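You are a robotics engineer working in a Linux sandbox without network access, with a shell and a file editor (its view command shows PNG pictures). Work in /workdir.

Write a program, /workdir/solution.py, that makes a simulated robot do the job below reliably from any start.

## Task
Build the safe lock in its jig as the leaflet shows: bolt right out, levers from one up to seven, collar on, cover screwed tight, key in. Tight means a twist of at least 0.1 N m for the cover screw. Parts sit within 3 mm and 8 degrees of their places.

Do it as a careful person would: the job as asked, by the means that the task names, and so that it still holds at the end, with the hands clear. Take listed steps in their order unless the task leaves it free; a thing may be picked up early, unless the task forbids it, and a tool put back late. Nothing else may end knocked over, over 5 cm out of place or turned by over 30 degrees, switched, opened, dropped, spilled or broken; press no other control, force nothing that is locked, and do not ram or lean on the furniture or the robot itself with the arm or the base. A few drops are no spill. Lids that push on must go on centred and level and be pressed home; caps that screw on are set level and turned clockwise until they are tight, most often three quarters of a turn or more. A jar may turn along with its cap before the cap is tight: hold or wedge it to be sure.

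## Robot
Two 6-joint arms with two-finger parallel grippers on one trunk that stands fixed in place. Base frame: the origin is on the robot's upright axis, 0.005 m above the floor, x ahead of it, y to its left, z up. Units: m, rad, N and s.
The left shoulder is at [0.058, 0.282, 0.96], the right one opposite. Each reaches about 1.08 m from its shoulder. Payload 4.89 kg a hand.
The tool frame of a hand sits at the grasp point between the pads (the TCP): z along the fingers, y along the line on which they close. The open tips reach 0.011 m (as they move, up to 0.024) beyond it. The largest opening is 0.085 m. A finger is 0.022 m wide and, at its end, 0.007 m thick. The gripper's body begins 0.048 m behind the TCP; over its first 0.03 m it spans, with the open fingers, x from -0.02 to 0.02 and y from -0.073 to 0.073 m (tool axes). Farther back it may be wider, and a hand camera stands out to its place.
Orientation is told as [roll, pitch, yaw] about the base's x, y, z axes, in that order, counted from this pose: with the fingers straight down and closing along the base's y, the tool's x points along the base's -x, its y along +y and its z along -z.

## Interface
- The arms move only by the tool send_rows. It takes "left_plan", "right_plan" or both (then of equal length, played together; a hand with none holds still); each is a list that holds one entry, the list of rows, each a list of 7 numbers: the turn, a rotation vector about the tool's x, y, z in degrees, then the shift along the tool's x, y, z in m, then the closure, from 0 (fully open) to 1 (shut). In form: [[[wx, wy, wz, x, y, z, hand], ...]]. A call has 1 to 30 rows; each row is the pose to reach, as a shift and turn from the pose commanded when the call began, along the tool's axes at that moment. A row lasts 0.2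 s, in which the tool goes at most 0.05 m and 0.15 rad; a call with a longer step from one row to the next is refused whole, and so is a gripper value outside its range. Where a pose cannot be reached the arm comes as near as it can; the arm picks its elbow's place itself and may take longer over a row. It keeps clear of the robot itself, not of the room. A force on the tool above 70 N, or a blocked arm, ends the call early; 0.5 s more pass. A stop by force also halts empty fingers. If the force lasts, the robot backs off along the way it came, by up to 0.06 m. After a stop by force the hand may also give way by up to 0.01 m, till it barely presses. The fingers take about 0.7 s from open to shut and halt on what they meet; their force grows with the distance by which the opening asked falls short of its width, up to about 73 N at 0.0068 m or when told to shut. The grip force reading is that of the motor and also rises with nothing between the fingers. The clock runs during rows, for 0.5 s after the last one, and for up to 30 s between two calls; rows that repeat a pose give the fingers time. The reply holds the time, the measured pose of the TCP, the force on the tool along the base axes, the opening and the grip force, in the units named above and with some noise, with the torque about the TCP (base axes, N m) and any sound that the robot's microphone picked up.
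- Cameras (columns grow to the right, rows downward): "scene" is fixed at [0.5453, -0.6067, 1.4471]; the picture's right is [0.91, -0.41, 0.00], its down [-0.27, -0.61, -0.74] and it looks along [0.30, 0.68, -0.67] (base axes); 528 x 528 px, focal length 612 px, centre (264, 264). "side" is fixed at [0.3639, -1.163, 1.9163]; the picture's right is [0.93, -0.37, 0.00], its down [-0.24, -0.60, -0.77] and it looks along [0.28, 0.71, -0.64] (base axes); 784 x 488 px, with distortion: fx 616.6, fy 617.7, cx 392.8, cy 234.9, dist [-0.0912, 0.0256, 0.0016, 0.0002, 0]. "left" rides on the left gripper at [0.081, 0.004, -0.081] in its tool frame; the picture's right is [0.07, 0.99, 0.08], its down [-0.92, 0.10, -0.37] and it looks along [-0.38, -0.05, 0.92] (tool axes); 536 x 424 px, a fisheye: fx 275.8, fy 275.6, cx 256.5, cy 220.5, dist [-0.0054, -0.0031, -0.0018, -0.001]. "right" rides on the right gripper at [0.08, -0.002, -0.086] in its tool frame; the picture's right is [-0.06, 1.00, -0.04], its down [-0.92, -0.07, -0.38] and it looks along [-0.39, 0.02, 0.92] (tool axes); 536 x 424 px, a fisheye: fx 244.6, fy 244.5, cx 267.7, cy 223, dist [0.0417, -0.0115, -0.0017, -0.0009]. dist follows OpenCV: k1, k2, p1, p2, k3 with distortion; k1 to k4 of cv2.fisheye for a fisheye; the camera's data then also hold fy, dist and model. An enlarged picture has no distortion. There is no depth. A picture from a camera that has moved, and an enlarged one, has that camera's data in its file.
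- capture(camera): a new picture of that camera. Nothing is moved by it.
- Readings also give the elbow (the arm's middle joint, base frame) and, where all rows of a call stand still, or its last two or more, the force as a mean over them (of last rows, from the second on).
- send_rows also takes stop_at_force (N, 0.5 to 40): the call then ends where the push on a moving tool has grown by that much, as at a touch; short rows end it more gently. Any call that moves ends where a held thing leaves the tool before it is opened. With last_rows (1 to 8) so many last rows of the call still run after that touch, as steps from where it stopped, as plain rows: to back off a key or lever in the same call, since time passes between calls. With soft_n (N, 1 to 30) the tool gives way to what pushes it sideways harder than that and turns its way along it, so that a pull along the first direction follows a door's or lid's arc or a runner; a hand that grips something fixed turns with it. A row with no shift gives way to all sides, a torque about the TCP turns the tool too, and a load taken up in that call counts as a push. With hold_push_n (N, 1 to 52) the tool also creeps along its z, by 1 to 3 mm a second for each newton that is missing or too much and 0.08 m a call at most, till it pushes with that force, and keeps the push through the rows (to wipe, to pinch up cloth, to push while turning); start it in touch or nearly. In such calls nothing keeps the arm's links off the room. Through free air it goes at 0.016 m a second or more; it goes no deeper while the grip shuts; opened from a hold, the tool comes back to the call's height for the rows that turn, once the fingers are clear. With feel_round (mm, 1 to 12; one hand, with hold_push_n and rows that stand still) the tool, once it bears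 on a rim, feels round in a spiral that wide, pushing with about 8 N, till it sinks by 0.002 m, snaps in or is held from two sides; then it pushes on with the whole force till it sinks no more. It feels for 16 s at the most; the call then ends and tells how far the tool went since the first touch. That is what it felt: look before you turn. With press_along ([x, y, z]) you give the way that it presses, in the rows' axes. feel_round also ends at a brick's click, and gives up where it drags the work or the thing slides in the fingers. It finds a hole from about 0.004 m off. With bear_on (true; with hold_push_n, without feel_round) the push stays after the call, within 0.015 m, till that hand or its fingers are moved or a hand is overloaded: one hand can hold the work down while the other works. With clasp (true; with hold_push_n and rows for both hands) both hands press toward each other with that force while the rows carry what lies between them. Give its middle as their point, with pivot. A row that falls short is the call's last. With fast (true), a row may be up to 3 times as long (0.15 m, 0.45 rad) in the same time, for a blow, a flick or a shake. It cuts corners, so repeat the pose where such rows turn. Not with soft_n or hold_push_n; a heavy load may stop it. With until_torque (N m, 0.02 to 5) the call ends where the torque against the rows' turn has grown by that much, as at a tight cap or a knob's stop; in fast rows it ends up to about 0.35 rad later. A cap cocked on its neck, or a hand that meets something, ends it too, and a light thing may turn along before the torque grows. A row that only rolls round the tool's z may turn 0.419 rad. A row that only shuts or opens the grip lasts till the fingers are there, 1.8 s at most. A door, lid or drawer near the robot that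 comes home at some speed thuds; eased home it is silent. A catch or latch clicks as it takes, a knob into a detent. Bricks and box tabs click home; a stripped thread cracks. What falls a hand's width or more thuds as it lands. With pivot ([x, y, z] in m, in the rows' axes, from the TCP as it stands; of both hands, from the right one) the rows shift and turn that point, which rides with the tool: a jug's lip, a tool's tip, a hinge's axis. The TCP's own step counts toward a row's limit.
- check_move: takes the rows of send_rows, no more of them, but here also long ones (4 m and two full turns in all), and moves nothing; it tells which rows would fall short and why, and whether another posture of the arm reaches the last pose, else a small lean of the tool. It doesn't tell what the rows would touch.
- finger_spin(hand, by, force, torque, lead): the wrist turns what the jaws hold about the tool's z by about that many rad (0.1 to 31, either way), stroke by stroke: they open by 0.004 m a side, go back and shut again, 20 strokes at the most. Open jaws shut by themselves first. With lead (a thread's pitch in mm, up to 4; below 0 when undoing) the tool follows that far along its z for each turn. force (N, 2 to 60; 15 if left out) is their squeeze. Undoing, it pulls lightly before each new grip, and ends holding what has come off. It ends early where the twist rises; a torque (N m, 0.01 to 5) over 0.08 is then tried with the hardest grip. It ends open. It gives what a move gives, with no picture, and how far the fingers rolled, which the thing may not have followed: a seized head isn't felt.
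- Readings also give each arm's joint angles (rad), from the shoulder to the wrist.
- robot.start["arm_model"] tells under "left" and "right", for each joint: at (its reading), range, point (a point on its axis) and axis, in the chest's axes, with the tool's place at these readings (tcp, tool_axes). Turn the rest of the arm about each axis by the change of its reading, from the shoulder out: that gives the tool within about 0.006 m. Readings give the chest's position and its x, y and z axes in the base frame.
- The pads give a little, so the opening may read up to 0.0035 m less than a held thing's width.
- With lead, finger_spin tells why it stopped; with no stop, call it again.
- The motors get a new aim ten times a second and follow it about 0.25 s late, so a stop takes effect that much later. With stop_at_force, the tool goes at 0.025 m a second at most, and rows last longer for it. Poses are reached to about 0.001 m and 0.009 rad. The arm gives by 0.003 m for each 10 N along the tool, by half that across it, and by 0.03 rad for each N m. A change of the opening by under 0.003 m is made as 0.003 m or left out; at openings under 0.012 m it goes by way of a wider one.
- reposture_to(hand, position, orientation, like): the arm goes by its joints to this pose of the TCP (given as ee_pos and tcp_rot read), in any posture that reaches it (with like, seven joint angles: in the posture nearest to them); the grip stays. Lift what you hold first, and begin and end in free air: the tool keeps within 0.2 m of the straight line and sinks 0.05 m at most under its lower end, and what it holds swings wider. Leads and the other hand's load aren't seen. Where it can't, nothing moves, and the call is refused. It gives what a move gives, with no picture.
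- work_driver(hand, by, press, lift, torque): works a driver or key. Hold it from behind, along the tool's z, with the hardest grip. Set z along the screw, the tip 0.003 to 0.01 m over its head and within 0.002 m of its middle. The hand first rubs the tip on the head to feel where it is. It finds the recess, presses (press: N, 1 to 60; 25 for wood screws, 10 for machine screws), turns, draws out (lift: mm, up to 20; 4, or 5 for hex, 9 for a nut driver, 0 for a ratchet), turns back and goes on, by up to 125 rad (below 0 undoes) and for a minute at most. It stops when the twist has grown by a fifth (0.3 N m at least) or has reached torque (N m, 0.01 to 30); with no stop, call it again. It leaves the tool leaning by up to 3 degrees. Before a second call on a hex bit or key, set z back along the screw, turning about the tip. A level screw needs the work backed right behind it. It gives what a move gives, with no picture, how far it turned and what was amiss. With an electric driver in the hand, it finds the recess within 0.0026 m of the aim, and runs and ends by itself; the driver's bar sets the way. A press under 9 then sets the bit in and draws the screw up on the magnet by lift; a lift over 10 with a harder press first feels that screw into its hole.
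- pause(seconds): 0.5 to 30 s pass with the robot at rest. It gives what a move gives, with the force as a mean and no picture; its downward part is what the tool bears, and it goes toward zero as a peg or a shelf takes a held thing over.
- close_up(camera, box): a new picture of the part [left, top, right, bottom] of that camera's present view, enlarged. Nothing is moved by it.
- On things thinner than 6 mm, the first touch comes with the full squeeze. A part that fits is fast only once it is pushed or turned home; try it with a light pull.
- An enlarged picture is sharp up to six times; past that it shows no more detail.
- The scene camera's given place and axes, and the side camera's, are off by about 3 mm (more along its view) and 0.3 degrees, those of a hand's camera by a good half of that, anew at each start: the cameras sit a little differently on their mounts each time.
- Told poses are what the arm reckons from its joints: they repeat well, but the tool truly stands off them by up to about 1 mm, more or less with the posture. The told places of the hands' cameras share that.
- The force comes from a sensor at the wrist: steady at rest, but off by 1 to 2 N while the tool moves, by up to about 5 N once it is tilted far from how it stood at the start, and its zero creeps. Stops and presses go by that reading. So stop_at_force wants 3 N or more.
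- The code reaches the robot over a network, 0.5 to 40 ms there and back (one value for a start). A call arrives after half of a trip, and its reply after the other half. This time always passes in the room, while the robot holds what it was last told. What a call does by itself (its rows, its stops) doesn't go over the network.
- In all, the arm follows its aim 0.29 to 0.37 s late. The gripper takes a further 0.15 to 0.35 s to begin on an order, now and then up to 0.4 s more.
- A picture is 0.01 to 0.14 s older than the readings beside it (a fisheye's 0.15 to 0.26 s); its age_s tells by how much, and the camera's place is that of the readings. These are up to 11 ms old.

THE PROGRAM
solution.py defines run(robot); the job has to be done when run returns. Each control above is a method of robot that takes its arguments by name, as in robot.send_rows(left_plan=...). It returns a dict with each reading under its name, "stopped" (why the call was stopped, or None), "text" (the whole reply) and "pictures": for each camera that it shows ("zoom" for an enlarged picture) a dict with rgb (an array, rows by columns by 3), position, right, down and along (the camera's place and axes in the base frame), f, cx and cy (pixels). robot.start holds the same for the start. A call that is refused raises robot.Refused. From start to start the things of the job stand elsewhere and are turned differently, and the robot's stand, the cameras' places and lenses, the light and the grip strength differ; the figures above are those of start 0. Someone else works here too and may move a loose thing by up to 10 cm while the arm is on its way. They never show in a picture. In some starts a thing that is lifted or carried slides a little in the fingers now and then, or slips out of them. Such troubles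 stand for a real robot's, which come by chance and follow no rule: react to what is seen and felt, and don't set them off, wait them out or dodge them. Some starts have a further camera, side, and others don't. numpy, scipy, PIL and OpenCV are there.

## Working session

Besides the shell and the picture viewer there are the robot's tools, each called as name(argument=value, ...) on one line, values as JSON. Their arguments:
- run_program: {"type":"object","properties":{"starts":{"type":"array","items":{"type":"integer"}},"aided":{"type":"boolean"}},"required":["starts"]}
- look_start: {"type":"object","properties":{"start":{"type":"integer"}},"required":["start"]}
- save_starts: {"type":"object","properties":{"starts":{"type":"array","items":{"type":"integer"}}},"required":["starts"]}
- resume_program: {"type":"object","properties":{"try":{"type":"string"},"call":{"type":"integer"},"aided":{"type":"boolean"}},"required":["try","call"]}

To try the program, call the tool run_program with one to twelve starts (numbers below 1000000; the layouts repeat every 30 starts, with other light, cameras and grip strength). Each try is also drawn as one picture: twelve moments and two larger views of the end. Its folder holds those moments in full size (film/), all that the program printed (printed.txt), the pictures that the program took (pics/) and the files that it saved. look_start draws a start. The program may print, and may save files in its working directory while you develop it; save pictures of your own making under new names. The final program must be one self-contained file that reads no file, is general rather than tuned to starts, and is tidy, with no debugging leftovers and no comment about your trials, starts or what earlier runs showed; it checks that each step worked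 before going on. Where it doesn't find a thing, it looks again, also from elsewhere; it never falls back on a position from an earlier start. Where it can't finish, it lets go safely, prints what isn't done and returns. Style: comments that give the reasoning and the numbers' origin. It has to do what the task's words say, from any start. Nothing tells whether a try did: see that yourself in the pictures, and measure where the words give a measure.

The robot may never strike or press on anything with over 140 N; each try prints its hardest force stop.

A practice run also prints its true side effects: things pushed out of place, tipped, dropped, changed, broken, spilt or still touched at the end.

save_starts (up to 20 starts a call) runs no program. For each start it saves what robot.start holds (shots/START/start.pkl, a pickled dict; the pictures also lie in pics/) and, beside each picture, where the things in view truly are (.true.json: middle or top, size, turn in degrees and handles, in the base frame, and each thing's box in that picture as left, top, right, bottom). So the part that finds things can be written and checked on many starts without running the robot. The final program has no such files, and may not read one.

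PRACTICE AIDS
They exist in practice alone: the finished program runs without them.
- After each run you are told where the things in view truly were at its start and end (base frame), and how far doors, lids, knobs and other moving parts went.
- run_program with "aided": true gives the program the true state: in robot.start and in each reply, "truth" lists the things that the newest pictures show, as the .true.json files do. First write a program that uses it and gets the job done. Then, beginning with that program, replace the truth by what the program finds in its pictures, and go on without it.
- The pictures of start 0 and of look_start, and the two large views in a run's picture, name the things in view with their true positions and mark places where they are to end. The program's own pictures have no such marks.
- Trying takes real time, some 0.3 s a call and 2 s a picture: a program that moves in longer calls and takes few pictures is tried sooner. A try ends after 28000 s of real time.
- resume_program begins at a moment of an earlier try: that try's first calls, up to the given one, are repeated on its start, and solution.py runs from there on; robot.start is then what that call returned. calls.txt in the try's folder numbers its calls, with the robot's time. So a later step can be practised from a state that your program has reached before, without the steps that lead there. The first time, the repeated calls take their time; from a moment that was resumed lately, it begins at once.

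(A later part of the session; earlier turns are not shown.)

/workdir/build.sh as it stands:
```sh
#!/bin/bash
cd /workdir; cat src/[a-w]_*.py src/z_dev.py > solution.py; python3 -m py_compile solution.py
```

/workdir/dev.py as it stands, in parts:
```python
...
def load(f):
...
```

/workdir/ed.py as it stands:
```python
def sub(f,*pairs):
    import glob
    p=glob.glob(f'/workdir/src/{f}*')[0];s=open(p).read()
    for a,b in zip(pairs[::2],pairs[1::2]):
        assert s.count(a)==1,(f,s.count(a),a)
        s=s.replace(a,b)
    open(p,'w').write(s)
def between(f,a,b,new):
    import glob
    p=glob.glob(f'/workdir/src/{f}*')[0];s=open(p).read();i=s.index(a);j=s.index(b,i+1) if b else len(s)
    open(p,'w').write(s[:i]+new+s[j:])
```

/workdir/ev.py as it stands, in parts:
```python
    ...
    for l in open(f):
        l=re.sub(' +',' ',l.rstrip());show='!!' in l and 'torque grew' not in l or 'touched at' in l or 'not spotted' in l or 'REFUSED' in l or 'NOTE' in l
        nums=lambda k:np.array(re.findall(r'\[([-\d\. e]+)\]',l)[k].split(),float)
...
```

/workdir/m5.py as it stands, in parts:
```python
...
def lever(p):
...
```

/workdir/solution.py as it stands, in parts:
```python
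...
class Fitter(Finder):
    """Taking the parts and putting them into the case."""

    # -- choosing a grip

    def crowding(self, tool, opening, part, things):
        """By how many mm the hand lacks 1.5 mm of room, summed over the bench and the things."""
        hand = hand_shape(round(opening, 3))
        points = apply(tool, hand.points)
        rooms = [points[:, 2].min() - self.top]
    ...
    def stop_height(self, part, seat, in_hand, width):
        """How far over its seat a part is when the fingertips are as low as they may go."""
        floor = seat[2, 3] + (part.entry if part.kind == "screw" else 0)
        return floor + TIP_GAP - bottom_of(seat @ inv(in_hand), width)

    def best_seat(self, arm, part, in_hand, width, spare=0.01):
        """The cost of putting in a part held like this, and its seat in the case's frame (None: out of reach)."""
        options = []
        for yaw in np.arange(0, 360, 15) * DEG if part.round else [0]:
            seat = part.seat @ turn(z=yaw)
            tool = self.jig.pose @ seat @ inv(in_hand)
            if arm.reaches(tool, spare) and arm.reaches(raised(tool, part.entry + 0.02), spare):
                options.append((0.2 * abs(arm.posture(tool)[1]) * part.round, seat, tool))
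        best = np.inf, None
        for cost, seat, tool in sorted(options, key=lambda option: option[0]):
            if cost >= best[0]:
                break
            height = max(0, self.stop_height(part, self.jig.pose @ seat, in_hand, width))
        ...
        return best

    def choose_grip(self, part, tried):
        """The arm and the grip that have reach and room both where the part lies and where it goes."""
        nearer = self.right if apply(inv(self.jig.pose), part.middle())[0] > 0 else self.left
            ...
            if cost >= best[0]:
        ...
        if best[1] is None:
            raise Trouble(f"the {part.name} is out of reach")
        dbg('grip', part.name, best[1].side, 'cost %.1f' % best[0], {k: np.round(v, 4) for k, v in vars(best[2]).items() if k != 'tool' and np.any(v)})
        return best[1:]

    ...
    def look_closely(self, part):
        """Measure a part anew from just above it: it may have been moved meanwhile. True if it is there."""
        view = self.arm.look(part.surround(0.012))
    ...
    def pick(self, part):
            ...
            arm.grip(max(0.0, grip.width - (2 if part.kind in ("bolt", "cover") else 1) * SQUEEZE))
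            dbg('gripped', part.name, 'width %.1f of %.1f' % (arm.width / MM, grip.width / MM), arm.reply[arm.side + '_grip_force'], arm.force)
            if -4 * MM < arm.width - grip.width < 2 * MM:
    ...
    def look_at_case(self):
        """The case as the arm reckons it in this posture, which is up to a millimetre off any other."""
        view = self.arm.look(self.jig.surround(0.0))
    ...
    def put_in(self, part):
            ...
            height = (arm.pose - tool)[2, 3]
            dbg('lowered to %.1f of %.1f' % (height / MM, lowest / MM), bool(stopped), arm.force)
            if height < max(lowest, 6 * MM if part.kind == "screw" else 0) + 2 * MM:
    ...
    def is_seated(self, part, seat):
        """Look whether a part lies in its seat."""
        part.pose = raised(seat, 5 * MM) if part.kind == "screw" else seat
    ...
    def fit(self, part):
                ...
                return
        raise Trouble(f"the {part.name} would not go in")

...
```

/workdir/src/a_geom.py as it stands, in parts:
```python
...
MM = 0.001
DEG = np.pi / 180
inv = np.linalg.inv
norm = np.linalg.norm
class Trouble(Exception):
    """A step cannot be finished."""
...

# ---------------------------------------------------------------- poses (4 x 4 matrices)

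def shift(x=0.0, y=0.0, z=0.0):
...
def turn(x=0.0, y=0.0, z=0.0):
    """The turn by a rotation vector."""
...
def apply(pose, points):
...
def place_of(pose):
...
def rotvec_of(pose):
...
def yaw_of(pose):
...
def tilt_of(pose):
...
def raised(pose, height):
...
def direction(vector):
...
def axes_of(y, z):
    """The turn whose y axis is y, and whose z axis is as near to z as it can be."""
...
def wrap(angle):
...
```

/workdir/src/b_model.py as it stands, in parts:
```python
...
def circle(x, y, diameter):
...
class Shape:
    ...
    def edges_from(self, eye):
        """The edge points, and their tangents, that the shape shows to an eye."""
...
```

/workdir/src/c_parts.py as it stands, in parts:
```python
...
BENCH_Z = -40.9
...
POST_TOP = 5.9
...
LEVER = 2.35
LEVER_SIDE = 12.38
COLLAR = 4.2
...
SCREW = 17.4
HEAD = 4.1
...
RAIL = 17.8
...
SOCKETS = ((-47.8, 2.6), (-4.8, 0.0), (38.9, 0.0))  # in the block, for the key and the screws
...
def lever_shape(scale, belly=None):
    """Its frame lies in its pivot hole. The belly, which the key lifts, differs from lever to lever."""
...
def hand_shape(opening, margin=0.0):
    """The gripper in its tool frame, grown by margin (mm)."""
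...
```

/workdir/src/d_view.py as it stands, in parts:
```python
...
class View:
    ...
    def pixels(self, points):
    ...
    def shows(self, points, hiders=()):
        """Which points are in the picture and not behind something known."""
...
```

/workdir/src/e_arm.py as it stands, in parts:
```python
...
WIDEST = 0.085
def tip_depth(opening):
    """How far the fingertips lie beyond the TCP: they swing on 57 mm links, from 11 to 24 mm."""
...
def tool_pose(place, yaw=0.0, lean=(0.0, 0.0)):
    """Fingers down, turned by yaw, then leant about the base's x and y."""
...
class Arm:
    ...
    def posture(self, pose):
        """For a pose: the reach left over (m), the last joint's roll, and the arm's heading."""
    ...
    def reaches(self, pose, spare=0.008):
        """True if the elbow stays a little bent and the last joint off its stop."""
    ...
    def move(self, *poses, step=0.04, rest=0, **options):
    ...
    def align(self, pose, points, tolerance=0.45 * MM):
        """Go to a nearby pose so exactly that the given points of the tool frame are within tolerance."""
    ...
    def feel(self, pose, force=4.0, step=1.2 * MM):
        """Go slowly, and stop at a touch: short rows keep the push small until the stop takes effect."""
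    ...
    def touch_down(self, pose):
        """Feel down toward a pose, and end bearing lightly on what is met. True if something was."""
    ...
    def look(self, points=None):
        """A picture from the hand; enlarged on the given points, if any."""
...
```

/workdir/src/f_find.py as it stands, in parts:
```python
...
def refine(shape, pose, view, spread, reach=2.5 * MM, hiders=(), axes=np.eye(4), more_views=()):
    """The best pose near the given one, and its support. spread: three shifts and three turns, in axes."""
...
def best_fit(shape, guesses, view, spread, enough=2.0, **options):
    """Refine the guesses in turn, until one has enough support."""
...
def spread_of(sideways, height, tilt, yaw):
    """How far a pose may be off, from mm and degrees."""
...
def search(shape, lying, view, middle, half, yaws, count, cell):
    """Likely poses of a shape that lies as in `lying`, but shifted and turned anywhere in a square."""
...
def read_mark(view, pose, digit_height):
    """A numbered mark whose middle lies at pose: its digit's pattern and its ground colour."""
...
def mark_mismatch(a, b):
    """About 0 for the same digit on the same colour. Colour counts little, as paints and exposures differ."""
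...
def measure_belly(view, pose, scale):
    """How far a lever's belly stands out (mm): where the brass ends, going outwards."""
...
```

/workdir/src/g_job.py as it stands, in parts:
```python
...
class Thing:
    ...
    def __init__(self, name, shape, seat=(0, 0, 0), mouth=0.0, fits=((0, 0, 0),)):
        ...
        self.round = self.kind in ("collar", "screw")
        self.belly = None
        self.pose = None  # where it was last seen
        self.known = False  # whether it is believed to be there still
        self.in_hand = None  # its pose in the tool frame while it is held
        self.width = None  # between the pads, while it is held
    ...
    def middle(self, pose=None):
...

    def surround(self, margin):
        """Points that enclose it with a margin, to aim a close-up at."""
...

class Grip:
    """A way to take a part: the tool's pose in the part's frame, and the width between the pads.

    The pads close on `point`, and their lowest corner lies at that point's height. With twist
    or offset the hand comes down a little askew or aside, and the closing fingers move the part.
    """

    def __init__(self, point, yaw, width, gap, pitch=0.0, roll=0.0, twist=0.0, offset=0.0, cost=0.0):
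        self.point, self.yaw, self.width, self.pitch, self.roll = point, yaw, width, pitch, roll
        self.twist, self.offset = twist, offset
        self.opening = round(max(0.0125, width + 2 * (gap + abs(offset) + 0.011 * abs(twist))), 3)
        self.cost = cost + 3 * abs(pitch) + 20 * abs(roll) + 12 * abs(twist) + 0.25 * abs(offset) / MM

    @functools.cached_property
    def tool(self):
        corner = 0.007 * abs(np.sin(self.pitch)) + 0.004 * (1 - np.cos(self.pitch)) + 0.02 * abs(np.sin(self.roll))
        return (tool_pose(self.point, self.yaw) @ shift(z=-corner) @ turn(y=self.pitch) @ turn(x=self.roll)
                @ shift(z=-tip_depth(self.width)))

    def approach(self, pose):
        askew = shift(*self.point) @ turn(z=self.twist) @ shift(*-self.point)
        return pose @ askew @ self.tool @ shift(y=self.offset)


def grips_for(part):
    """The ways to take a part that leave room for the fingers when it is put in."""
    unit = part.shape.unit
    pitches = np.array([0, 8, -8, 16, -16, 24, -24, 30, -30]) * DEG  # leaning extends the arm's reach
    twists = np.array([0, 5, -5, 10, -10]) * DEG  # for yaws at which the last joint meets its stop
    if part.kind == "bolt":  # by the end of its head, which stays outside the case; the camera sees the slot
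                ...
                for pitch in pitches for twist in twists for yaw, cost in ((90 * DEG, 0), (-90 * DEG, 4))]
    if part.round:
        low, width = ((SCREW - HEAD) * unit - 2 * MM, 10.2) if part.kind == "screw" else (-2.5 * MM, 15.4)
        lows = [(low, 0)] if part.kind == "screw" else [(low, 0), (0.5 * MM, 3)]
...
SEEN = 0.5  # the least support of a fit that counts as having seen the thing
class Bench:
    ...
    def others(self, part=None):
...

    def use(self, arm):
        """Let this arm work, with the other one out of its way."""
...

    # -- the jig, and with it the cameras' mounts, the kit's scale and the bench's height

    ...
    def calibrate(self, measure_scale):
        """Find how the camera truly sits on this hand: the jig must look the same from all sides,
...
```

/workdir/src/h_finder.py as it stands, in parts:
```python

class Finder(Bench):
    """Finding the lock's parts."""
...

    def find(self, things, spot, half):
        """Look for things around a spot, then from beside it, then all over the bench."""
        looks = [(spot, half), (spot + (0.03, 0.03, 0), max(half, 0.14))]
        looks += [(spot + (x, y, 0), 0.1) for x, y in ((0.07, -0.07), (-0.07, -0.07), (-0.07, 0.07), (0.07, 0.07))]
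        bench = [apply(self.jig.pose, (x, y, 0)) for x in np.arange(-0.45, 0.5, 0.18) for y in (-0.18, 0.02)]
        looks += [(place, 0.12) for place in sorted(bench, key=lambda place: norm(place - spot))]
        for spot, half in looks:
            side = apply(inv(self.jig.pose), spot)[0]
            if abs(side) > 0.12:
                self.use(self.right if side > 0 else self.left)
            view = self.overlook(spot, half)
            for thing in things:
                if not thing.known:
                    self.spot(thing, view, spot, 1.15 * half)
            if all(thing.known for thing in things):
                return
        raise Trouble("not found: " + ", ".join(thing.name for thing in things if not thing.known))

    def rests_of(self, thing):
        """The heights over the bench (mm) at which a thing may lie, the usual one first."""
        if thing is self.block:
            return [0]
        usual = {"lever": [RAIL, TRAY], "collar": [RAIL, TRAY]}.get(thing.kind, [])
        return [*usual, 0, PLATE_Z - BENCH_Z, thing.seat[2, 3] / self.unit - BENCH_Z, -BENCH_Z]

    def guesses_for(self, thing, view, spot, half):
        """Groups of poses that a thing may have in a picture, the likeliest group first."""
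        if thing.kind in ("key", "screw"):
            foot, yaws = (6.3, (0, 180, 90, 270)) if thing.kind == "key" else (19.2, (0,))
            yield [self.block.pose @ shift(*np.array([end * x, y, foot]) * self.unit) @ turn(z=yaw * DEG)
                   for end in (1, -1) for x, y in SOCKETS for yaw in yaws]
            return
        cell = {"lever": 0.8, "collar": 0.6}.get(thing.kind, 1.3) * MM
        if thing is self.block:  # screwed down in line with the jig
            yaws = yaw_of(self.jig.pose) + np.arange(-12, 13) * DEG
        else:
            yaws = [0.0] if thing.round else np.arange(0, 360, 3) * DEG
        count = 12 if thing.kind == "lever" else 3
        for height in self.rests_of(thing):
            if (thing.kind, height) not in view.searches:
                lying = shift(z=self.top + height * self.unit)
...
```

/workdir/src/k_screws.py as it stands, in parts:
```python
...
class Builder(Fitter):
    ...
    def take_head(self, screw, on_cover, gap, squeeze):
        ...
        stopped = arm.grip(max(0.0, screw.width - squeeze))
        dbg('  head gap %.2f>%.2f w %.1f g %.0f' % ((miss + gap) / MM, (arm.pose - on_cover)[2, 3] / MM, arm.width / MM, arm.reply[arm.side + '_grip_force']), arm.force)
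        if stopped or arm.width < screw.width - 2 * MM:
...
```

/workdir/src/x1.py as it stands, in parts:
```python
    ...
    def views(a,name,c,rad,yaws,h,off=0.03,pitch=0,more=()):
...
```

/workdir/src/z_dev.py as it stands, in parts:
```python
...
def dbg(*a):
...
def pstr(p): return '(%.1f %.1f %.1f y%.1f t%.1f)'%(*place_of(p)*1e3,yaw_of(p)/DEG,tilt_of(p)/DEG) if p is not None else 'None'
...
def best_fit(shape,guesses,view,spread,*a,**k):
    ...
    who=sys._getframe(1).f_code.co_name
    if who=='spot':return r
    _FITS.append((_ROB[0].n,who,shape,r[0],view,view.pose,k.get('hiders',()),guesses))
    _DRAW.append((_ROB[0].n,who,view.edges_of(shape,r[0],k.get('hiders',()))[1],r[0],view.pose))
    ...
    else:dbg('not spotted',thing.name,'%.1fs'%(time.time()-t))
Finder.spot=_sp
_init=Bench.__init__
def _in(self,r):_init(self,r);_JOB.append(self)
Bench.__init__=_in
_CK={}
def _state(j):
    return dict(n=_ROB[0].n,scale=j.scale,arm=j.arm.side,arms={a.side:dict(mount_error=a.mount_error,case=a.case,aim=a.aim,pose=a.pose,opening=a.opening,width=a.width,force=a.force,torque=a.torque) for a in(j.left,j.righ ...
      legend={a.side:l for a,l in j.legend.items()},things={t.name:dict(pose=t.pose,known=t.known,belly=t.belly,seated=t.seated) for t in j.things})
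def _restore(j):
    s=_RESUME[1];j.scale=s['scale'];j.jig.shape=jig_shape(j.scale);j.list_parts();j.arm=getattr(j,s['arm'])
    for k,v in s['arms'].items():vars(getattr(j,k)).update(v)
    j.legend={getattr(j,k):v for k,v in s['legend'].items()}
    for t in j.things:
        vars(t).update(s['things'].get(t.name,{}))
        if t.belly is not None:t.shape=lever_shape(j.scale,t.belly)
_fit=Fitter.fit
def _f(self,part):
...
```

```bash
cd /workdir && python3 - <<'E'
from ed import *
sub('g_','''        self.belly = None
''','''        self.proud = 5.5 * MM * (self.kind == "screw")  # a screw stands this high until it is turned
        self.belly = None
''','''        self.in_hand = None  # its''','''        self.astray = False  # whether it may lie anyhow and anywhere, as after a fall
        self.in_hand = None  # its''','''    def surround(self''','''    def heights(self, pose=None):
        return apply(self.pose if pose is None else pose, self.shape.points)[:, 2]

    def surround(self''')
between('g_','class Grip:','def grips_for','''class Grip:
    """A way to take a part: the tool's pose in the part's frame, and the width between the pads.

    The pads close on `point`, and their lowest corner lies at that point's height; from there the hand
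    may probe down for the surface that the part lies on. With twist or offset it comes down a little
    askew or aside, and the closing fingers move the part. A pinch has `axes` that are not the part's own.
    """

    def __init__(self, point, yaw, width, gap, pitch=0.0, roll=0.0, twist=0.0, offset=0.0, cost=0.0,
                 probe=0.0, axes=None):
        self.point, self.yaw, self.width, self.pitch, self.roll = point, yaw, width, pitch, roll
        self.twist, self.offset, self.probe = twist, offset, probe
        self.pinch = axes is not None
        self.axes = axes if self.pinch else np.eye(4)
        self.opening = round(np.clip(width + 2 * (gap + abs(offset) + 0.011 * abs(twist)), 0.0125, WIDEST), 3)
        self.cost = cost + 3 * abs(pitch) + 20 * abs(roll) + 12 * abs(twist) + 0.25 * abs(offset) / MM

    @functools.cached_property
    def tool(self):
        corner = 0.007 * abs(np.sin(self.pitch)) + 0.004 * (1 - np.cos(self.pitch)) + 0.02 * abs(np.sin(self.roll))
        return (shift(*self.point) @ self.axes @ tool_pose((0, 0, corner), self.yaw) @ turn(y=self.pitch)
                @ turn(x=self.roll) @ shift(z=-tip_depth(self.width)))

    def approach(self, pose):
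        askew = shift(*self.point) @ turn(z=self.twist) @ shift(*-self.point)
        return pose @ askew @ self.tool @ shift(y=self.offset)


''')
between('g_','    if part.round:\n        low','# ----------','''    if part.round:  # by the rim of the collar, or of a screw's head
        width, lows = (10.2, [(SCREW - HEAD - 2, 0)]) if part.kind == "screw" else (15.4, [(-2.5, 0), (1.2, 3)])
        return [Grip(np.array([0, 0, low * unit]), yaw, width * unit, 3.5 * MM, pitch, cost=shallow, probe=shallow * MM)
                for pitch in pitches for yaw in np.arange(0, 360, 15) * DEG for low, shallow in lows]
    grips = []  # a lever: by its edges, across the belly or beside the pivot hole
    for x, cost in ((30, 0), (37, 0.3), (44, 0.8), (6, 0.8), (0, 1.3)):
        belly = part.belly if x > 20 else 0
        for (low, shallow), gap, offset, pitch, roll in itertools.product(
                ((-3, 0), (1.2, 4)), (3, 1.6), (0, 2, -2, 4, -4), pitches, np.array([0, 5, -5, 10, -10]) * DEG):
            point = np.array([x * unit, -belly / 2 * unit, low * MM - 0.02 * abs(roll) * (1 + bool(shallow))])
            grips.append(Grip(point, np.pi, (2 * LEVER_SIDE + belly) * unit, gap * MM, pitch, roll, 0, offset * MM,
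                              cost + 1.5 * shallow + (3 - gap) / 2, shallow * MM))
    return grips


def pinches_for(part):
    """Further ways to lift a part as it lies. The other hand then takes it over, or it is laid down elsewhere."""
    unit = part.shape.unit
    up = part.pose[2, :3]
    x, y, z = np.eye(3)
    level = np.cross(up + 0.01 * x, z)  # across a round shank
    if part.kind == "lever":  # each site is a point, the line on which the pads close, and the width
        sites = [((0, 0, 1.2), y, 2 * LEVER_SIDE), ((61, 0, 1.2), y, 2 * LEVER_SIDE),
                 ((37, -part.belly / 2, 1.2), y, 2 * LEVER_SIDE + part.belly), ((24.9, 0, 1.2), x, 69.3)]
    else:
        sites = {"bolt": [((78, 0, 9.35), y, 26.9), ((78, 0, 9.35), z, 18.7), ((30, 0, 1.2), y, 27)],
                 "cover": [((0, -0.5, 1.2), y, 80.6)],
                 "collar": [((0, 0, 2.1), z, COLLAR)],
                 "screw": [((0, 0, 5 - 7 * norm(level)), level, 5.2)],
                 "key": [((0, 0, 40), level, 6.3)]}[part.kind]
    return [Grip(np.multiply(point, unit), yaw, width * unit, gap * MM, pitch * DEG, offset=offset * MM,
                 cost=9 - gap / 2, probe=4 * MM, axes=axes_of(line, up))
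            for point, line, width in sites if abs(direction(line) @ up) < 0.7
            for yaw, pitch, gap, offset in itertools.product((0, np.pi), (0, 12, -12, 24, -24), (3, 1.6), (0, 3, -3))]


''')
between('g_','    def use(self','    # -- the jig, and','''    def other(self, arm):
        return self.left if arm is self.right else self.right

    def use(self, arm):
        """Let this arm work, with the other one out of its way."""
        if arm is self.arm:
            return
        self.park(self.other(arm))
        self.arm = arm
        if arm.case is not None:
            self.jig.pose = arm.case
        elif self.jig.known:
            self.calibrate(measure_scale=False)

    def park(self, arm):
        self.travel(tool_pose((0.55, np.sign(arm.shoulder[1]) * 0.5, self.top + 0.25)), arm, rest=0)

    def travel(self, goal, arm=None, rest=2):
        """Up, across and down again, just over whatever stands near the way."""
        arm = arm or self.arm
        outline, radius = hand_shape(0.02).points, 0.09
        if arm.load:
            carried = apply(arm.load.in_hand, arm.load.shape.points)
            outline, radius = np.r_[outline, carried], max(radius, norm(carried[:, :2], axis=1).max() + 0.025)
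        level = self.top + (POST_TOP - BENCH_Z) * self.unit
        way = np.linspace(place_of(arm.aim), place_of(goal), 40)
        for thing in self.things:
            if thing.kind == "key" and thing.pose is None:  # by far the tallest thing
                level = self.top + 0.11
        for thing in self.others():
            if norm((way - thing.middle())[:, :2], axis=1).min() < radius + 0.02:
                level = max(level, thing.heights().max() + 0.012 * (thing.kind == "key"))

        def lack(pose):
            return max(0, level + 0.012 - apply(pose, outline)[:, 2].min())

        ends = [raised(pose, lack(pose)) for pose in (arm.aim, goal)]
        dip = max(lack(pose) for pose in arm.line(*ends))
        distance, angle = apart(arm.aim, goal)
        ends = [raised(pose, dip) for pose in ends if distance > 0.012 or angle > 0.15]
        if arm.move(*ends, goal, step=0.03 if arm.load else 0.045, rest=rest):
            raise Trouble("the arm met something on its way")

    def in_range(self, arm, pose, spare=0.008):
        """True if the arm reaches a pose, and the hand stays in front of the leaflet, 0.16 m behind the case."""
        return arm.reaches(pose, spare) and not (self.jig.known and (inv(self.jig.pose) @ pose)[1, 3] > 0.13)

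    def reachable(self, pose):
        """The pose, drawn toward the shoulder as far as the arm needs."""
        toward = direction((self.arm.shoulder - place_of(pose)) * (1, 1, 0))
        poses = (shift(*distance * toward) @ pose for distance in np.arange(0, 0.4, 0.005))
        return next((nearer for nearer in poses if self.in_range(self.arm, nearer, 0.012)), pose)

    def overlook(self, spot, half, enlarge=True, aside=(0, 0, 0)):
        """A picture of a square of the bench, from where the fingers hide none of it."""
        arm, height = self.arm, max(1.8 * half, 0.2)
        camera = np.array([spot[0] - 0.2 * height, spot[1], self.top + height]) + aside
        toward = direction((arm.shoulder - camera) * (1, 1, 0))
        for k in range(12):  # out of reach: stand back and lean
            pose = tool_pose(camera + 0.008 * k * toward, 0, 2 * DEG * k * np.array([-toward[1], toward[0]]))
            pose = pose @ shift(*-place_of(arm.mount))
            if self.in_range(arm, pose, 0.012):
                break
        self.travel(self.reachable(pose), rest=0)
        arm.grip(WIDEST)
        corners = np.c_[spot[:2] + circle(0, 0, 2.2 * half), np.full(32, self.top)]
        return arm.look(corners if enlarge else None)

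''')
between('h_','    def find(self',None,'''    def find(self, things, spot, half):
        """Look for things around a spot, then from beside it, then all over the bench."""
        looks = [(spot, half), (spot + (0.03, 0.03, 0), max(half, 0.14))]
        looks += [(spot + (x, y, 0), 0.1) for x, y in ((0.07, -0.07), (-0.07, -0.07), (-0.07, 0.07), (0.07, 0.07))]
        bench = [apply(self.jig.pose, (x, y, 0)) for x in np.arange(-0.45, 0.5, 0.18) for y in (-0.18, 0.02)]
        looks += [(place, 0.12) for place in sorted(bench, key=lambda place: norm(place - spot))]
        for count, (spot, half) in enumerate(looks):
            side = apply(inv(self.jig.pose), spot)[0]
            if abs(side) > 0.12:
                self.use(self.right if side > 0 else self.left)
            view = self.overlook(spot, half)
            for thing in things:
                if not thing.known:
                    thing.astray |= count > 1 and thing is not self.block
                    (self.spot_astray if thing.astray else self.spot)(thing, view, spot, 1.15 * half)
            if all(thing.known for thing in things):
                return
        raise Trouble("not found: " + ", ".join(thing.name for thing in things if not thing.known))

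    def likely_poses(self, thing, lie, height, view, spot, half):
        """Scored guesses for a thing that is turned by `lie` (a rotation vector, degrees) and rests at a height (mm)."""
        key = thing.kind, lie, height
        if key not in view.searches:
            lying = turn(*np.multiply(lie, DEG))
            lying = raised(lying, self.top + height * self.unit - thing.heights(lying).min())
            if thing is self.block:  # screwed down in line with the jig
                yaws = yaw_of(self.jig.pose) + np.arange(-12, 13) * DEG
            else:
                yaws = [0.0] if thing.round and not any(lie) else np.arange(0, 360, 10 if thing.round else 3) * DEG
            cell = {"lever": 0.8, "key": 0.8, "collar": 0.6, "screw": 0.5}.get(thing.kind, 1.3) * MM
            count = 12 if thing.kind == "lever" or thing.round else 3
            view.searches[key] = search(thing.shape, lying, view, spot, half, yaws, count, cell)
        return [(score, pose) for score, pose in view.searches[key] if score > 0.2 and self.is_vacant(thing, pose)]

    def socket_poses(self, thing):
        """The poses in which the key or a screw may stand in the block."""
        foot, yaws = {"key": (6.3, (0, 180, 90, 270)), "screw": (19.2, (0,))}.get(thing.kind, (0, ()))
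        poses = [self.block.pose @ shift(*np.array([end * x, y, foot]) * self.unit) @ turn(z=yaw * DEG)
                 for end in (1, -1) for x, y in SOCKETS for yaw in yaws]
        return [pose for pose in poses if self.is_vacant(thing, pose)]

    def is_vacant(self, thing, pose):
        """False if a like thing is known to be there. Levers may lie on each other; their marks tell them apart."""
        return (thing.kind == "lever" and thing.astray) or not any(
            t.kind == thing.kind and norm((t.middle() - thing.middle(pose))[:2]) < 0.012 for t in self.others())

    def spot(self, thing, view, spot, half):
        """Look for a thing as it is laid out: take the best guess that is clearly seen and is the right lever."""
        guesses = self.socket_poses(thing)
        if not guesses:
            height = RAIL if thing.kind in ("lever", "collar") else 0
            guesses = [pose for _, pose in self.likely_poses(thing, (0, 0), height, view, spot, half)]
        spread = spread_of(3, 0.7, {"lever": 6, "key": 2}.get(thing.kind, 0.3), 4)
        best = SEEN
        for guess in guesses:
            pose, support = refine(thing.shape, guess, view, spread, hiders=self.hiders(thing, guess))
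            if support > best and self.bears_its_mark(thing, view, pose):
                thing.pose, best = pose, support + 0.06  # a later guess has to be clearly better
        if best > SEEN:
            self.take_note(thing, view)

    def spot_astray(self, thing, view, spot, half):
        """Look for a thing on any face, level or leaning, at any height. A second picture from aside tells which."""
        def judged(guess, *views):
            pose, support = refine(thing.shape, guess, views[0], spread_of(3, 6, 12, 5), 3 * MM,
                                   self.hiders(thing, guess), more_views=views[1:])
            possible = thing.heights(pose).min() > self.top - 6 * MM / len(views) and self.is_vacant(thing, pose)
            if not possible or not any(self.bears_its_mark(thing, v, pose) for v in views):
                return 0.0, pose
            return support * min(1, 0.5 + np.mean([self.share_shown(thing, pose, v) for v in views])), pose

        def ranked(fits):
            return sorted(fits, key=lambda fit: -fit[0])

        scored = []
        for lie in LIES[thing.kind]:
            for height in (0, 10, 20, 30, 42):
                scored += self.likely_poses(thing, lie, height, view, spot, half)
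            for lean in ((35, 0), (-35, 0), (0, 30), (0, -30)):
                leaning = rotvec_of(turn(*np.multiply(lean, DEG)) @ turn(*np.multiply(lie, DEG))) / DEG
                scored += self.likely_poses(thing, tuple(leaning), 8, view, spot, half)
        # The known levers are the best matches of all, and must not crowd out the one that is missing.
        known = [t.middle() for t in self.others() if t.kind == thing.kind and not t.seated]
        fresh = [pose for _, pose in ranked(scored) if not known or norm(
            view.pixels(known) - view.pixels(thing.middle(pose)), axis=1).min() > 0.03 * view.lens["f"]]
        guesses = [*fresh[:40], *self.socket_poses(thing), raised(self.jig.pose @ thing.seat, thing.proud)]
        leads = [pose for support, pose in ranked(judged(guess, view) for guess in guesses) if support > 0.8 * SEEN]
        for aside in ((0, 0.07, 0), (0, -0.07, 0), (-0.07, 0, 0)):
            if not leads:
                return
            place = thing.middle(leads[0])
            sight = direction(place - place_of(view.pose))
            second = self.overlook(place, 0.075, aside=np.multiply(aside, 1 if sight[1] > 0 else (1, -1, 1)))
            near = [pose for pose in leads if norm(np.cross(thing.middle(pose) - place, sight)) < 0.03]
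            support, pose = ranked(judged(shift(*depth * MM * sight) @ lead, second, view)
                                   for lead in near[:6] for depth in (0, 6, -6, 12, -12))[0]
            support, pose = ranked([(support, pose), judged(pose, second, view)])[0]
            dbg('astray', thing.name, len(leads), len(near), 'sup %.2f' % support, pstr(pose))
            if support > SEEN:
                thing.pose = pose
                self.take_note(thing, second)
                return
            if aside[1] < 0:  # seen from both sides: go on to another place
                leads = [pose for pose in leads if not any(pose is other for other in near)]

    def share_shown(self, thing, pose, view):
        whole = thing.shape.edges_from(apply(inv(pose), place_of(view.pose)))[0]
        return view.shows(apply(pose, whole), self.hiders(thing, pose)).sum() / max(len(whole), 1)

    def take_note(self, thing, view):
        thing.known = True
        if thing.kind == "lever" and thing.belly is None:
            thing.belly = measure_belly(view, thing.pose, self.scale)
            thing.shape = lever_shape(self.scale, thing.belly)

    def bears_its_mark(self, thing, view, pose):
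        """A lever's number and colour must be more like its own in the jig's legend than like any other.

        Its back has no number. The right number differs by up to about 0.15, a blank by about 1.
        """
        if thing.kind != "lever":
            return True
        face_up = pose[2, 2] > 0
        face = pose @ shift(x=14.6 * self.unit) @ (shift(z=LEVER * self.unit) if face_up else turn(x=np.pi))
        mismatches = [mark_mismatch(read_mark(view, face, 12 * self.unit), known) for known in self.legend[self.arm]]
        if not face_up:
            return min(mismatches) > 0.45
        return min(mismatches) < 0.45 and self.levers[int(np.argmin(mismatches))] is thing
''')
sub('h_','''class Finder(Bench):''','''# ---------------------------------------------------------------- finding the parts

# The ways in which a part can come to rest, as rotation vectors in degrees.
LIES = {"lever": ((0, 0), (180, 0)), "cover": ((0, 0), (180, 0)), "bolt": ((0, 0), (90, 0), (-90, 0), (180, 0)),
        "collar": ((0, 0), (90, 0)), "screw": ((78, 0), (180, 0), (0, 0)), "key": ((0, 90), (0, -90))}


class Finder(Bench):''')
E
cat > src/i_fitter.py <<'E'


# ---------------------------------------------------------------- taking the parts and putting them in

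SQUEEZE = 4 * MM  # asked under a part's width: about 35 N
LET_GO = 3.2 * MM  # asked over a part's width: the least change of the opening that the gripper makes
TIP_GAP = 0.8 * MM  # kept between the fingertips and what lies under them
DETOUR = 15  # the cost of laying a part down and taking it anew; a millimetre of lacking room costs 3


def bottom_of(tool, opening):
    """The height of the hand's lowest point."""
    return apply(tool, hand_shape(round(opening, 3)).points)[:, 2].min()


def room_between(hand_a, hand_b, b_in_a):
    """The room between two hands (m). Their rear parts are less well known, and count as larger."""
    return min((a.distance(apply(pose, b.points)) - 0.2 * np.maximum(0, -0.02 - b.points[:, 2])).min()
               for a, b, pose in ((hand_a, hand_b, b_in_a), (hand_b, hand_a, inv(b_in_a))))


class Planner(Finder):
    """Choosing grips."""

    def crowding(self, tool, opening, part, things):
        """The cost of the hand having less than 1.5 mm of room, summed over the bench and the things."""
        hand = hand_shape(round(opening, 3))
        points = apply(tool, hand.points)
        rooms = [points[:, 2].min() - self.top]
        for thing in things:
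            if thing is not part and (thing is self.tray or norm(thing.middle() - place_of(tool)) < 0.2):
                rooms.append(min(thing.shape.distance(apply(inv(thing.pose), points)).min(),
                                 hand.distance(apply(inv(tool) @ thing.pose, thing.shape.points[::4])).min()))
        return sum(3 * max(0, 1.5 - room / MM) + 20 * np.clip(-room / MM - 0.3, 0, 1) for room in rooms)

    def stop_height(self, part, seat, in_hand, width):
        """How far over its seat a part is when the fingertips are as low as they may go."""
        floor = seat[2, 3] + (part.entry if part.kind == "screw" else 0)
        return floor + TIP_GAP - bottom_of(seat @ inv(in_hand), width)

    def best_seat(self, arm, part, in_hand, width, spare=0.01):
        """The cost of putting in a part held like this, and its seat in the case's frame (None: out of reach)."""
        options = []
        for yaw in np.arange(0, 360, 15) * DEG if part.round else [0]:
            seat = part.seat @ turn(z=yaw)
            tool = self.jig.pose @ seat @ inv(in_hand)
            if arm.reaches(tool, spare) and arm.reaches(raised(tool, part.entry + 0.02), spare):
                options.append((0.2 * abs(arm.posture(tool)[1]) * part.round, seat, tool))
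        best = np.inf, None
        for cost, seat, tool in sorted(options, key=lambda option: option[0]):
            if cost >= best[0]:
                break
            height = max(0, self.stop_height(part, self.jig.pose @ seat, in_hand, width))
            cost += self.crowding(raised(tool, height), width + LET_GO, part, [self.jig])
            best = min(best, (cost, seat), key=lambda option: option[0])
        return best

    def takeovers(self, arm, part):
        """The grips with which an arm could take a part from the other hand and put it in, the best first."""
        grips = [grip for grip in grips_for(part) if not (grip.roll or grip.twist or grip.offset or grip.probe)]
        options = [(grip.cost + min(DETOUR, self.best_seat(arm, part, inv(grip.tool), grip.width)[0]), grip)
                   for grip in grips]
        return sorted(options, key=lambda option: option[0])

    def plan_handover(self, giver, held, width, takeovers):
        """The cost, the other hand's grip and the part's pose for passing on a part (held: the tool in its frame).

        The hands meet in a V, each from its own side, low over the bench in front of the jig. The V stays
        under 156 degrees, as a hand that points straight sideways puts two of its wrist's axes in line.
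        """
        hand = hand_shape(round(width + 8 * MM, 3))
        spot = shift(apply(self.jig.pose, (0, -0.16, 0))[0], 0, self.top + 0.13)
        for cost, grip in takeovers:
            a, b = held[:3, 2], grip.tool[:3, 2]
            if np.cos(156 * DEG) < a @ b < np.cos(80 * DEG):
                pose = spot @ inv(shift(*grip.point) @ axes_of((b - a) * giver.shoulder[1], -a - b))
                if (giver.reaches(pose @ held, 0.04) and self.other(giver).reaches(pose @ grip.tool, 0.04)
                        and room_between(hand, hand_shape(grip.opening), inv(held) @ grip.tool) > 1.2 * MM):
                    return cost, grip, pose
        return np.inf, None, None

    def choose_grip(self, part, tried):
        """The arm and the grip that have reach and room both where the part lies and where it goes."""
        if part.kind == "collar" and part.pose[2, 2] < 0:  # its two faces are alike
            part.pose = part.pose @ shift(z=COLLAR * self.unit) @ turn(x=np.pi)
        nearer = self.right if apply(inv(self.jig.pose), part.middle())[0] > 0 else self.left
        grips = grips_for(part) + (pinches_for(part) if part.astray else [])
        options = [(grip.cost + 2 * (arm is not nearer) + (arm is not self.arm), arm, grip)
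                   for arm in (self.left, self.right) for grip in grips]
        takeovers = functools.cache(self.takeovers)
        best = np.inf, None, None
        for cost, arm, grip in sorted(options, key=lambda option: option[0]):
            if cost >= best[0]:
                break
            tool = grip.approach(part.pose)
            if tool[2, 2] > -0.6 or not (self.in_range(arm, tool) and arm.reaches(raised(tool, 0.06))):
                continue
            for distance, angle in (apart(other, tool) for other in tried):
                cost += 3 * (distance < 1.5 * MM and angle < 0.05) + 2 * (distance < 8 * MM and angle < 0.6)
            cost += self.crowding(tool, grip.opening, part, self.others(part))
            if cost < best[0] and grip.pinch:
                onward = self.plan_handover(arm, grip.tool, grip.width, takeovers(self.other(arm), part))[0]
                cost += min(DETOUR + 5, onward)
            elif cost < best[0]:
                cost += min(DETOUR, self.best_seat(arm, part, inv(grip.tool), grip.width)[0])
            if cost < best[0]:
                best = cost, arm, grip
        if best[1] is None:
            raise Trouble(f"the {part.name} is out of reach")
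        dbg('grip', part.name, best[1].side, 'cost %.1f' % best[0], {k: np.round(v * (1e3 if k == 'point' else 1), 3) for k, v in vars(best[2]).items() if k not in ('tool', 'axes') and np.any(v)})
        return best[1:]


class Fitter(Planner):
    """Taking the parts and putting them into the case."""

    def fit(self, part):
        """Get a part into its seat, finding and taking it anew whenever it gets away."""
        tried = []
        for _ in range(25):
            try:
                if not part.known:
                    part.astray = True
                    self.find([part], part.middle(), 0.1)
                    part.seated = self.lies_in(part, self.jig.pose @ part.seat)
                elif self.pick(part, tried):
                    self.put_in(part)
            except Slipped:
                dbg('NOTE slipped', part.name)
                self.unload(self.arm)
                part.known = False
            if part.seated:
                return
        raise Trouble(f"the {part.name} would not go in")

    # -- taking

    def look_closely(self, part):
        """Measure a part anew from just above it: it may have been moved meanwhile. True if it is there."""
        view = self.arm.look(part.surround(0.012))
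        tilt = {"lever": 3, "key": 1.5}.get(part.kind, 0.3)
        pose, support = best_fit(part.shape, [part.pose], view, spread_of(2, 0.3, tilt, 3), hiders=self.hiders(part))
        part.known = support > SEEN and self.bears_its_mark(part, view, pose)
        if part.known:
            part.pose = pose
        return part.known

    def pick(self, part, tried):
        """Try once to take a part. True if a hand then holds it by a grip that can put it in."""
        arm, grip = self.choose_grip(part, tried)
        self.use(arm)
        planned = grip.approach(part.pose)
        lift = part.heights().max() - bottom_of(planned, grip.opening) + 0.008
        arm.opening = grip.opening
        self.travel(raised(planned, lift + 0.012))
        if not self.look_closely(part) or np.any(np.greater(apart(planned, grip.approach(part.pose)), (3 * MM, 0.08))):
            return False
        tool = grip.approach(part.pose)
        tried.append(tool)
        part.astray |= len(tried) > 2  # from now on any grip will do
        arm.move(raised(tool, lift), step=0.01)
        if grip.probe:
            # Closing fingers reach out. The arm gives by about a millimetre under a few newtons; it rises by the rest.
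            rise = tip_depth(grip.width) - tip_depth(grip.opening) - MM
            if arm.touch_down(raised(tool, -grip.probe)) and rise > 0:
                arm.move(raised(arm.aim, rise))
        elif arm.feel(tool, step=2.5 * MM):
            dbg('touched at', (arm.pose - tool)[2, 3] / MM, arm.force)
            arm.move(raised(arm.aim, 0.7 * MM))
        if (arm.pose - tool)[2, 3] > 4.2 * MM - grip.probe / 2 or not self.close_on(arm, part, grip):
            dbg('NOTE no hold', (arm.pose - tool)[2, 3] / MM)
            return False
        low = arm.aim
        arm.move(raised(low, 0.026), step=0.008)
        if not self.look_at_load(part):
            arm.touch_down(low)
            self.let_go(arm)
            part.known = False
            return False
        if grip.pinch and not self.hand_over(part):
            self.set_down(part)
            return False
        return True

    def close_on(self, arm, part, grip):
        """Shut the fingers on a part. If the width tells that they missed it, open them again."""
        arm.grip(max(0.0, grip.width - (2 if part.kind in ("bolt", "cover") else 1) * SQUEEZE))
        dbg('gripped', part.name, 'width %.1f of %.1f' % (arm.width / MM, grip.width / MM), arm.reply[arm.side + '_grip_force'], arm.force)
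        if not max(arm.opening + MM, grip.width - 4 * MM) < arm.width < grip.width + 2 * MM:
            arm.grip(grip.opening)
            return False
        # The pads centre the part and turn it in line with them; along them it stays where it was.
        miss = place_of(inv(grip.approach(part.pose)) @ arm.pose)
        part.in_hand, part.width = shift(-miss[0], 0, -miss[2]) @ inv(grip.tool), grip.width
        arm.load, arm.hold = part, arm.width
        return True

    def look_at_load(self, part, doubtful=False):
        """Measure how a part sits in the fingers. False if it is not seen there.

        One picture hardly tells a slide along the fingers from one across them. So the former is
        only allowed for when the part is not seen as expected, or has just missed its seat.
        """
        arm = self.arm
        part.pose = arm.pose @ part.in_hand
        view = arm.look(part.surround(0.016))
        options = dict(hiders=self.hiders(part), axes=arm.pose)
        firm = np.array([1.5 * MM, 0.5 * MM, 0.2 * MM, 0.01, 0.02, 0.02])
        loose = firm * (2, 1, 10, 3, 6, 2)
        pose, support = best_fit(part.shape, [part.pose], view, loose if doubtful else firm, **options)
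        if support < SEEN + 0.06:
            pads = arm.pose @ shift(z=tip_depth(part.width) - 4 * MM)
            guesses = [pads @ shift(x * MM, 0, z * MM) @ turn(y=swivel * DEG) @ inv(pads) @ part.pose
                       for swivel in (0, 10, -10, 22, -22) for z in (0, 4) for x in (0, 4, -4)]
            pose, support = best_fit(part.shape, guesses, view, loose, 0.7, **options)
        dbg('in hand', part.name, place_of(inv(arm.pose) @ pose - part.in_hand) / MM, rotvec_of(inv(arm.pose) @ pose @ inv(part.in_hand)) / DEG, 'w %.1f' % (arm.width / MM))
        if support > SEEN:
            part.pose, part.in_hand = pose, inv(arm.pose) @ pose
        return support > SEEN

    def unload(self, arm):
        part, arm.load = arm.load, None
        if part:
            part.pose, part.in_hand = arm.pose @ part.in_hand, None

    def let_go(self, arm):
        opening = np.clip(arm.load.width + LET_GO, 0.0125, WIDEST)
        self.unload(arm)
        arm.grip(opening)

    def hand_over(self, part):
        """Pass a part to the other hand, which takes it the right way up. False if it stays where it is."""
        giver, taker = self.arm, self.other(self.arm)
        _, grip, meeting = self.plan_handover(giver, inv(part.in_hand), part.width, self.takeovers(taker, part))
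        if grip is None:
            return False
        dbg('NOTE handover', part.name, grip.point / MM, grip.pitch / DEG, grip.yaw / DEG)
        self.travel(meeting @ inv(part.in_hand))
        if not self.look_at_load(part):
            return False
        taker.opening = grip.opening
        clear = tip_depth(grip.opening) - apply(inv(grip.tool), part.shape.points)[:, 2].min() + 0.012
        self.travel(part.pose @ grip.tool @ shift(z=-clear - 0.08), taker, rest=0)
        taker.move(part.pose @ grip.tool @ shift(z=-clear), step=0.02, rest=2)
        pose, support = best_fit(part.shape, [part.pose], taker.look(part.surround(0.012)), spread_of(1.2, 1.2, 2, 2),
                                 hiders=[(hand_shape(giver.width), giver.pose)])
        if support > SEEN:
            part.pose = pose
        taken = not taker.feel(part.pose @ grip.tool, step=2.5 * MM) and self.close_on(taker, part, grip)
        idle = giver if taken else taker
        idle.load = None
        idle.grip(np.clip(idle.width + 6 * MM * taken, 0.0125, WIDEST))
        idle.move(idle.aim @ shift(z=-0.08), step=0.012)
        self.arm = idle
        self.use(self.other(idle))
        return taken

    def set_down(self, part):
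        """Lay a held part on the free bench in front of the jig, turned as nearly as can be as it is to go in."""
        arm = self.arm
        pose = arm.aim @ part.in_hand
        # Level it. A part on its side is leant only as far as the hand can lean, and tips over by itself.
        face = pose[:3, 2] * (1 if pose[2, 2] > -0.5 else -1)
        angle = 0 if part.kind in ("key", "screw") else min(np.arccos(np.clip(face[2], -1, 1)), 40 * DEG)
        pose = turn(*angle * direction(np.cross(face, (0, 0, 1)))) @ shift(*-part.middle(pose)) @ pose
        pose = raised(pose, self.top - min(part.heights(pose).min(), bottom_of(pose @ inv(part.in_hand), part.width)))
        taken = np.concatenate([apply(t.pose, t.shape.points[::5]) for t in self.others(part)])[:, :2]
        options = []
        for x, y, yaw in itertools.product(np.arange(-0.2, 0.21, 0.04), (-0.16, -0.2), np.arange(0, 360, 20) * DEG):
            spot = apply(self.jig.pose, (x, y, 0))[:2]
            laid = shift(*spot) @ turn(z=yaw) @ pose
            if arm.reaches(laid @ inv(part.in_hand), 0.03):
                lack = max(0, 0.09 - norm(taken - spot, axis=1).min())
                options.append((100 * lack + abs(x) + abs(wrap(yaw_of(laid) - yaw_of(self.jig.pose))), laid))
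        tool = min(options, key=lambda option: option[0])[1] @ inv(part.in_hand)
        dbg('NOTE set down', part.name, pstr(tool @ part.in_hand))
        self.travel(raised(tool, 0.03), rest=0)
        arm.touch_down(raised(tool, -0.004))
        self.let_go(arm)
        arm.move(raised(arm.aim, 0.03), step=0.008)
        part.known = False

    # -- putting in

    def look_at_case(self):
        """The case as the arm reckons it in this posture, which is up to a millimetre off any other."""
        view = self.arm.look(self.jig.surround(0.0))
        pose, support = best_fit(self.jig.shape, [self.jig.pose], view, spread_of(1, 0.5, 0.15, 0.2),
                                 hiders=self.hiders(self.jig))
        return pose if support > SEEN else self.jig.pose

    def put_in(self, part):
        """Bring a held part over its seat, lower it and let it go. Where it will not go in, lay it down."""
        arm = self.arm
        for count, aside in enumerate(((0, 0), (0, 0), (1, 0), (-1, 0), (0, 1), (0, -1))):
            cost, place = self.best_seat(arm, part, part.in_hand, part.width, spare=0.002)
            if cost > 2 * DETOUR:
                break
            hover = part.entry + 4 * MM
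            self.travel(raised(self.jig.pose @ place, hover) @ inv(part.in_hand))
            if not self.look_at_load(part, doubtful=count > 0):
                break
            seat = self.look_at_case() @ place
            tool = seat @ shift(*np.multiply(aside, MM)) @ inv(part.in_hand)
            arm.align(raised(tool, hover), apply(part.in_hand, part.fits))
            dbg('aligned', (apply(inv(seat) @ arm.pose @ part.in_hand, part.fits) - part.fits)[:, :2].ravel() / MM)
            lowest = max(-3 * MM, self.stop_height(part, seat, part.in_hand, part.width))
            arm.touch_down(raised(tool, lowest))
            height = (arm.pose - tool)[2, 3]
            dbg('lowered to %.1f of %.1f' % (height / MM, lowest / MM), arm.force)
            if height < max(lowest + 2 * MM, part.proud + part.entry / 3):  # well in: it slides home by itself
                self.let_go(arm)
                arm.move(raised(arm.aim, hover - height + 0.012), step=0.008, rest=1)
                self.check_seat(part, seat)
                return
            dbg('NOTE missed seat', part.name, height / MM)
            arm.move(raised(tool, hover), step=0.008)
        self.set_down(part)

    def check_seat(self, part, seat):
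        """Look whether a part lies in its seat."""
        part.pose = raised(seat, part.proud)
        view = self.arm.look(part.surround(0.012))
        part.pose, support = best_fit(part.shape, [part.pose], view, spread_of(1, 1, 1, 2), hiders=self.hiders(part))
        part.known = part.seated = (support > SEEN and self.bears_its_mark(part, view, part.pose)
                                    and self.lies_in(part, seat))
        dbg('SEATED?' if part.seated else 'NOTE unseated', part.name, place_of(inv(seat) @ part.pose) / MM, rotvec_of(inv(seat) @ part.pose) / DEG)

    def lies_in(self, part, seat):
        """True if a part is within the 3 mm and 8 degrees asked for, less a margin for the measuring."""
        off = inv(raised(seat, part.proud)) @ part.pose
        misses = apply(off, part.fits) - part.fits
        angle = tilt_of(off) if part.round else norm(rotvec_of(off))
        return (norm(misses[:, :2], axis=1).max() < 2.3 * MM and abs(misses[:, 2]).max() < 2.6 * MM + part.proud / 4
                and angle < (12 if part.proud else 6) * DEG)
E
python3 - <<'E'
from ed import *
sub('z_','''    if who=='spot':return r
''','','''Finder.spot=_sp
''','''Finder.spot=_sp
_spa=Finder.spot_astray
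def _sa(self,thing,view,*a):
    t=time.time();_spa(self,thing,view,*a);dbg('NOTE astray',thing.name,thing.known,'%.1fs'%(time.time()-t),_vs(self,thing) if thing.known else '')
Finder.spot_astray=_sa
_tn=Finder.take_note
def _t(self,thing,view):
    _tn(self,thing,view)
    if thing.astray:best_fit(thing.shape,[thing.pose],view,spread_of(.01,.01,.01,.01),hiders=self.hiders(thing))
Finder.take_note=_t
def _vs(j,thing):
    name={'lever':'red white green yellow blue orange black'.split()[int(thing.name[-1])-1]+' marked' if thing.kind=='lever' else '','screw':'cover screw','cover':'lock cover'}.get(thing.kind,thing.kind)
    P=thing.shape.points;c=apply(thing.pose,(P.min(0)+P.max(0))/2)
    T=sorted([x for x in _ROB[0].truth if name in x['name']],key=lambda x:norm(x['centre']-c))
    return 'err %s yaw %.0f/%.0f tilt %.0f/%.0f'%(np.round((c-T[0]['centre'])*1e3,1),yaw_of(thing.pose)/DEG,T[0]['yaw'],tilt_of(thing.pose)/DEG,T[0]['tilt']) if T else 'no truth'
''','seated=t.seated)','seated=t.seated,astray=t.astray)')
E
./build.sh
```

```text
(no output)
```

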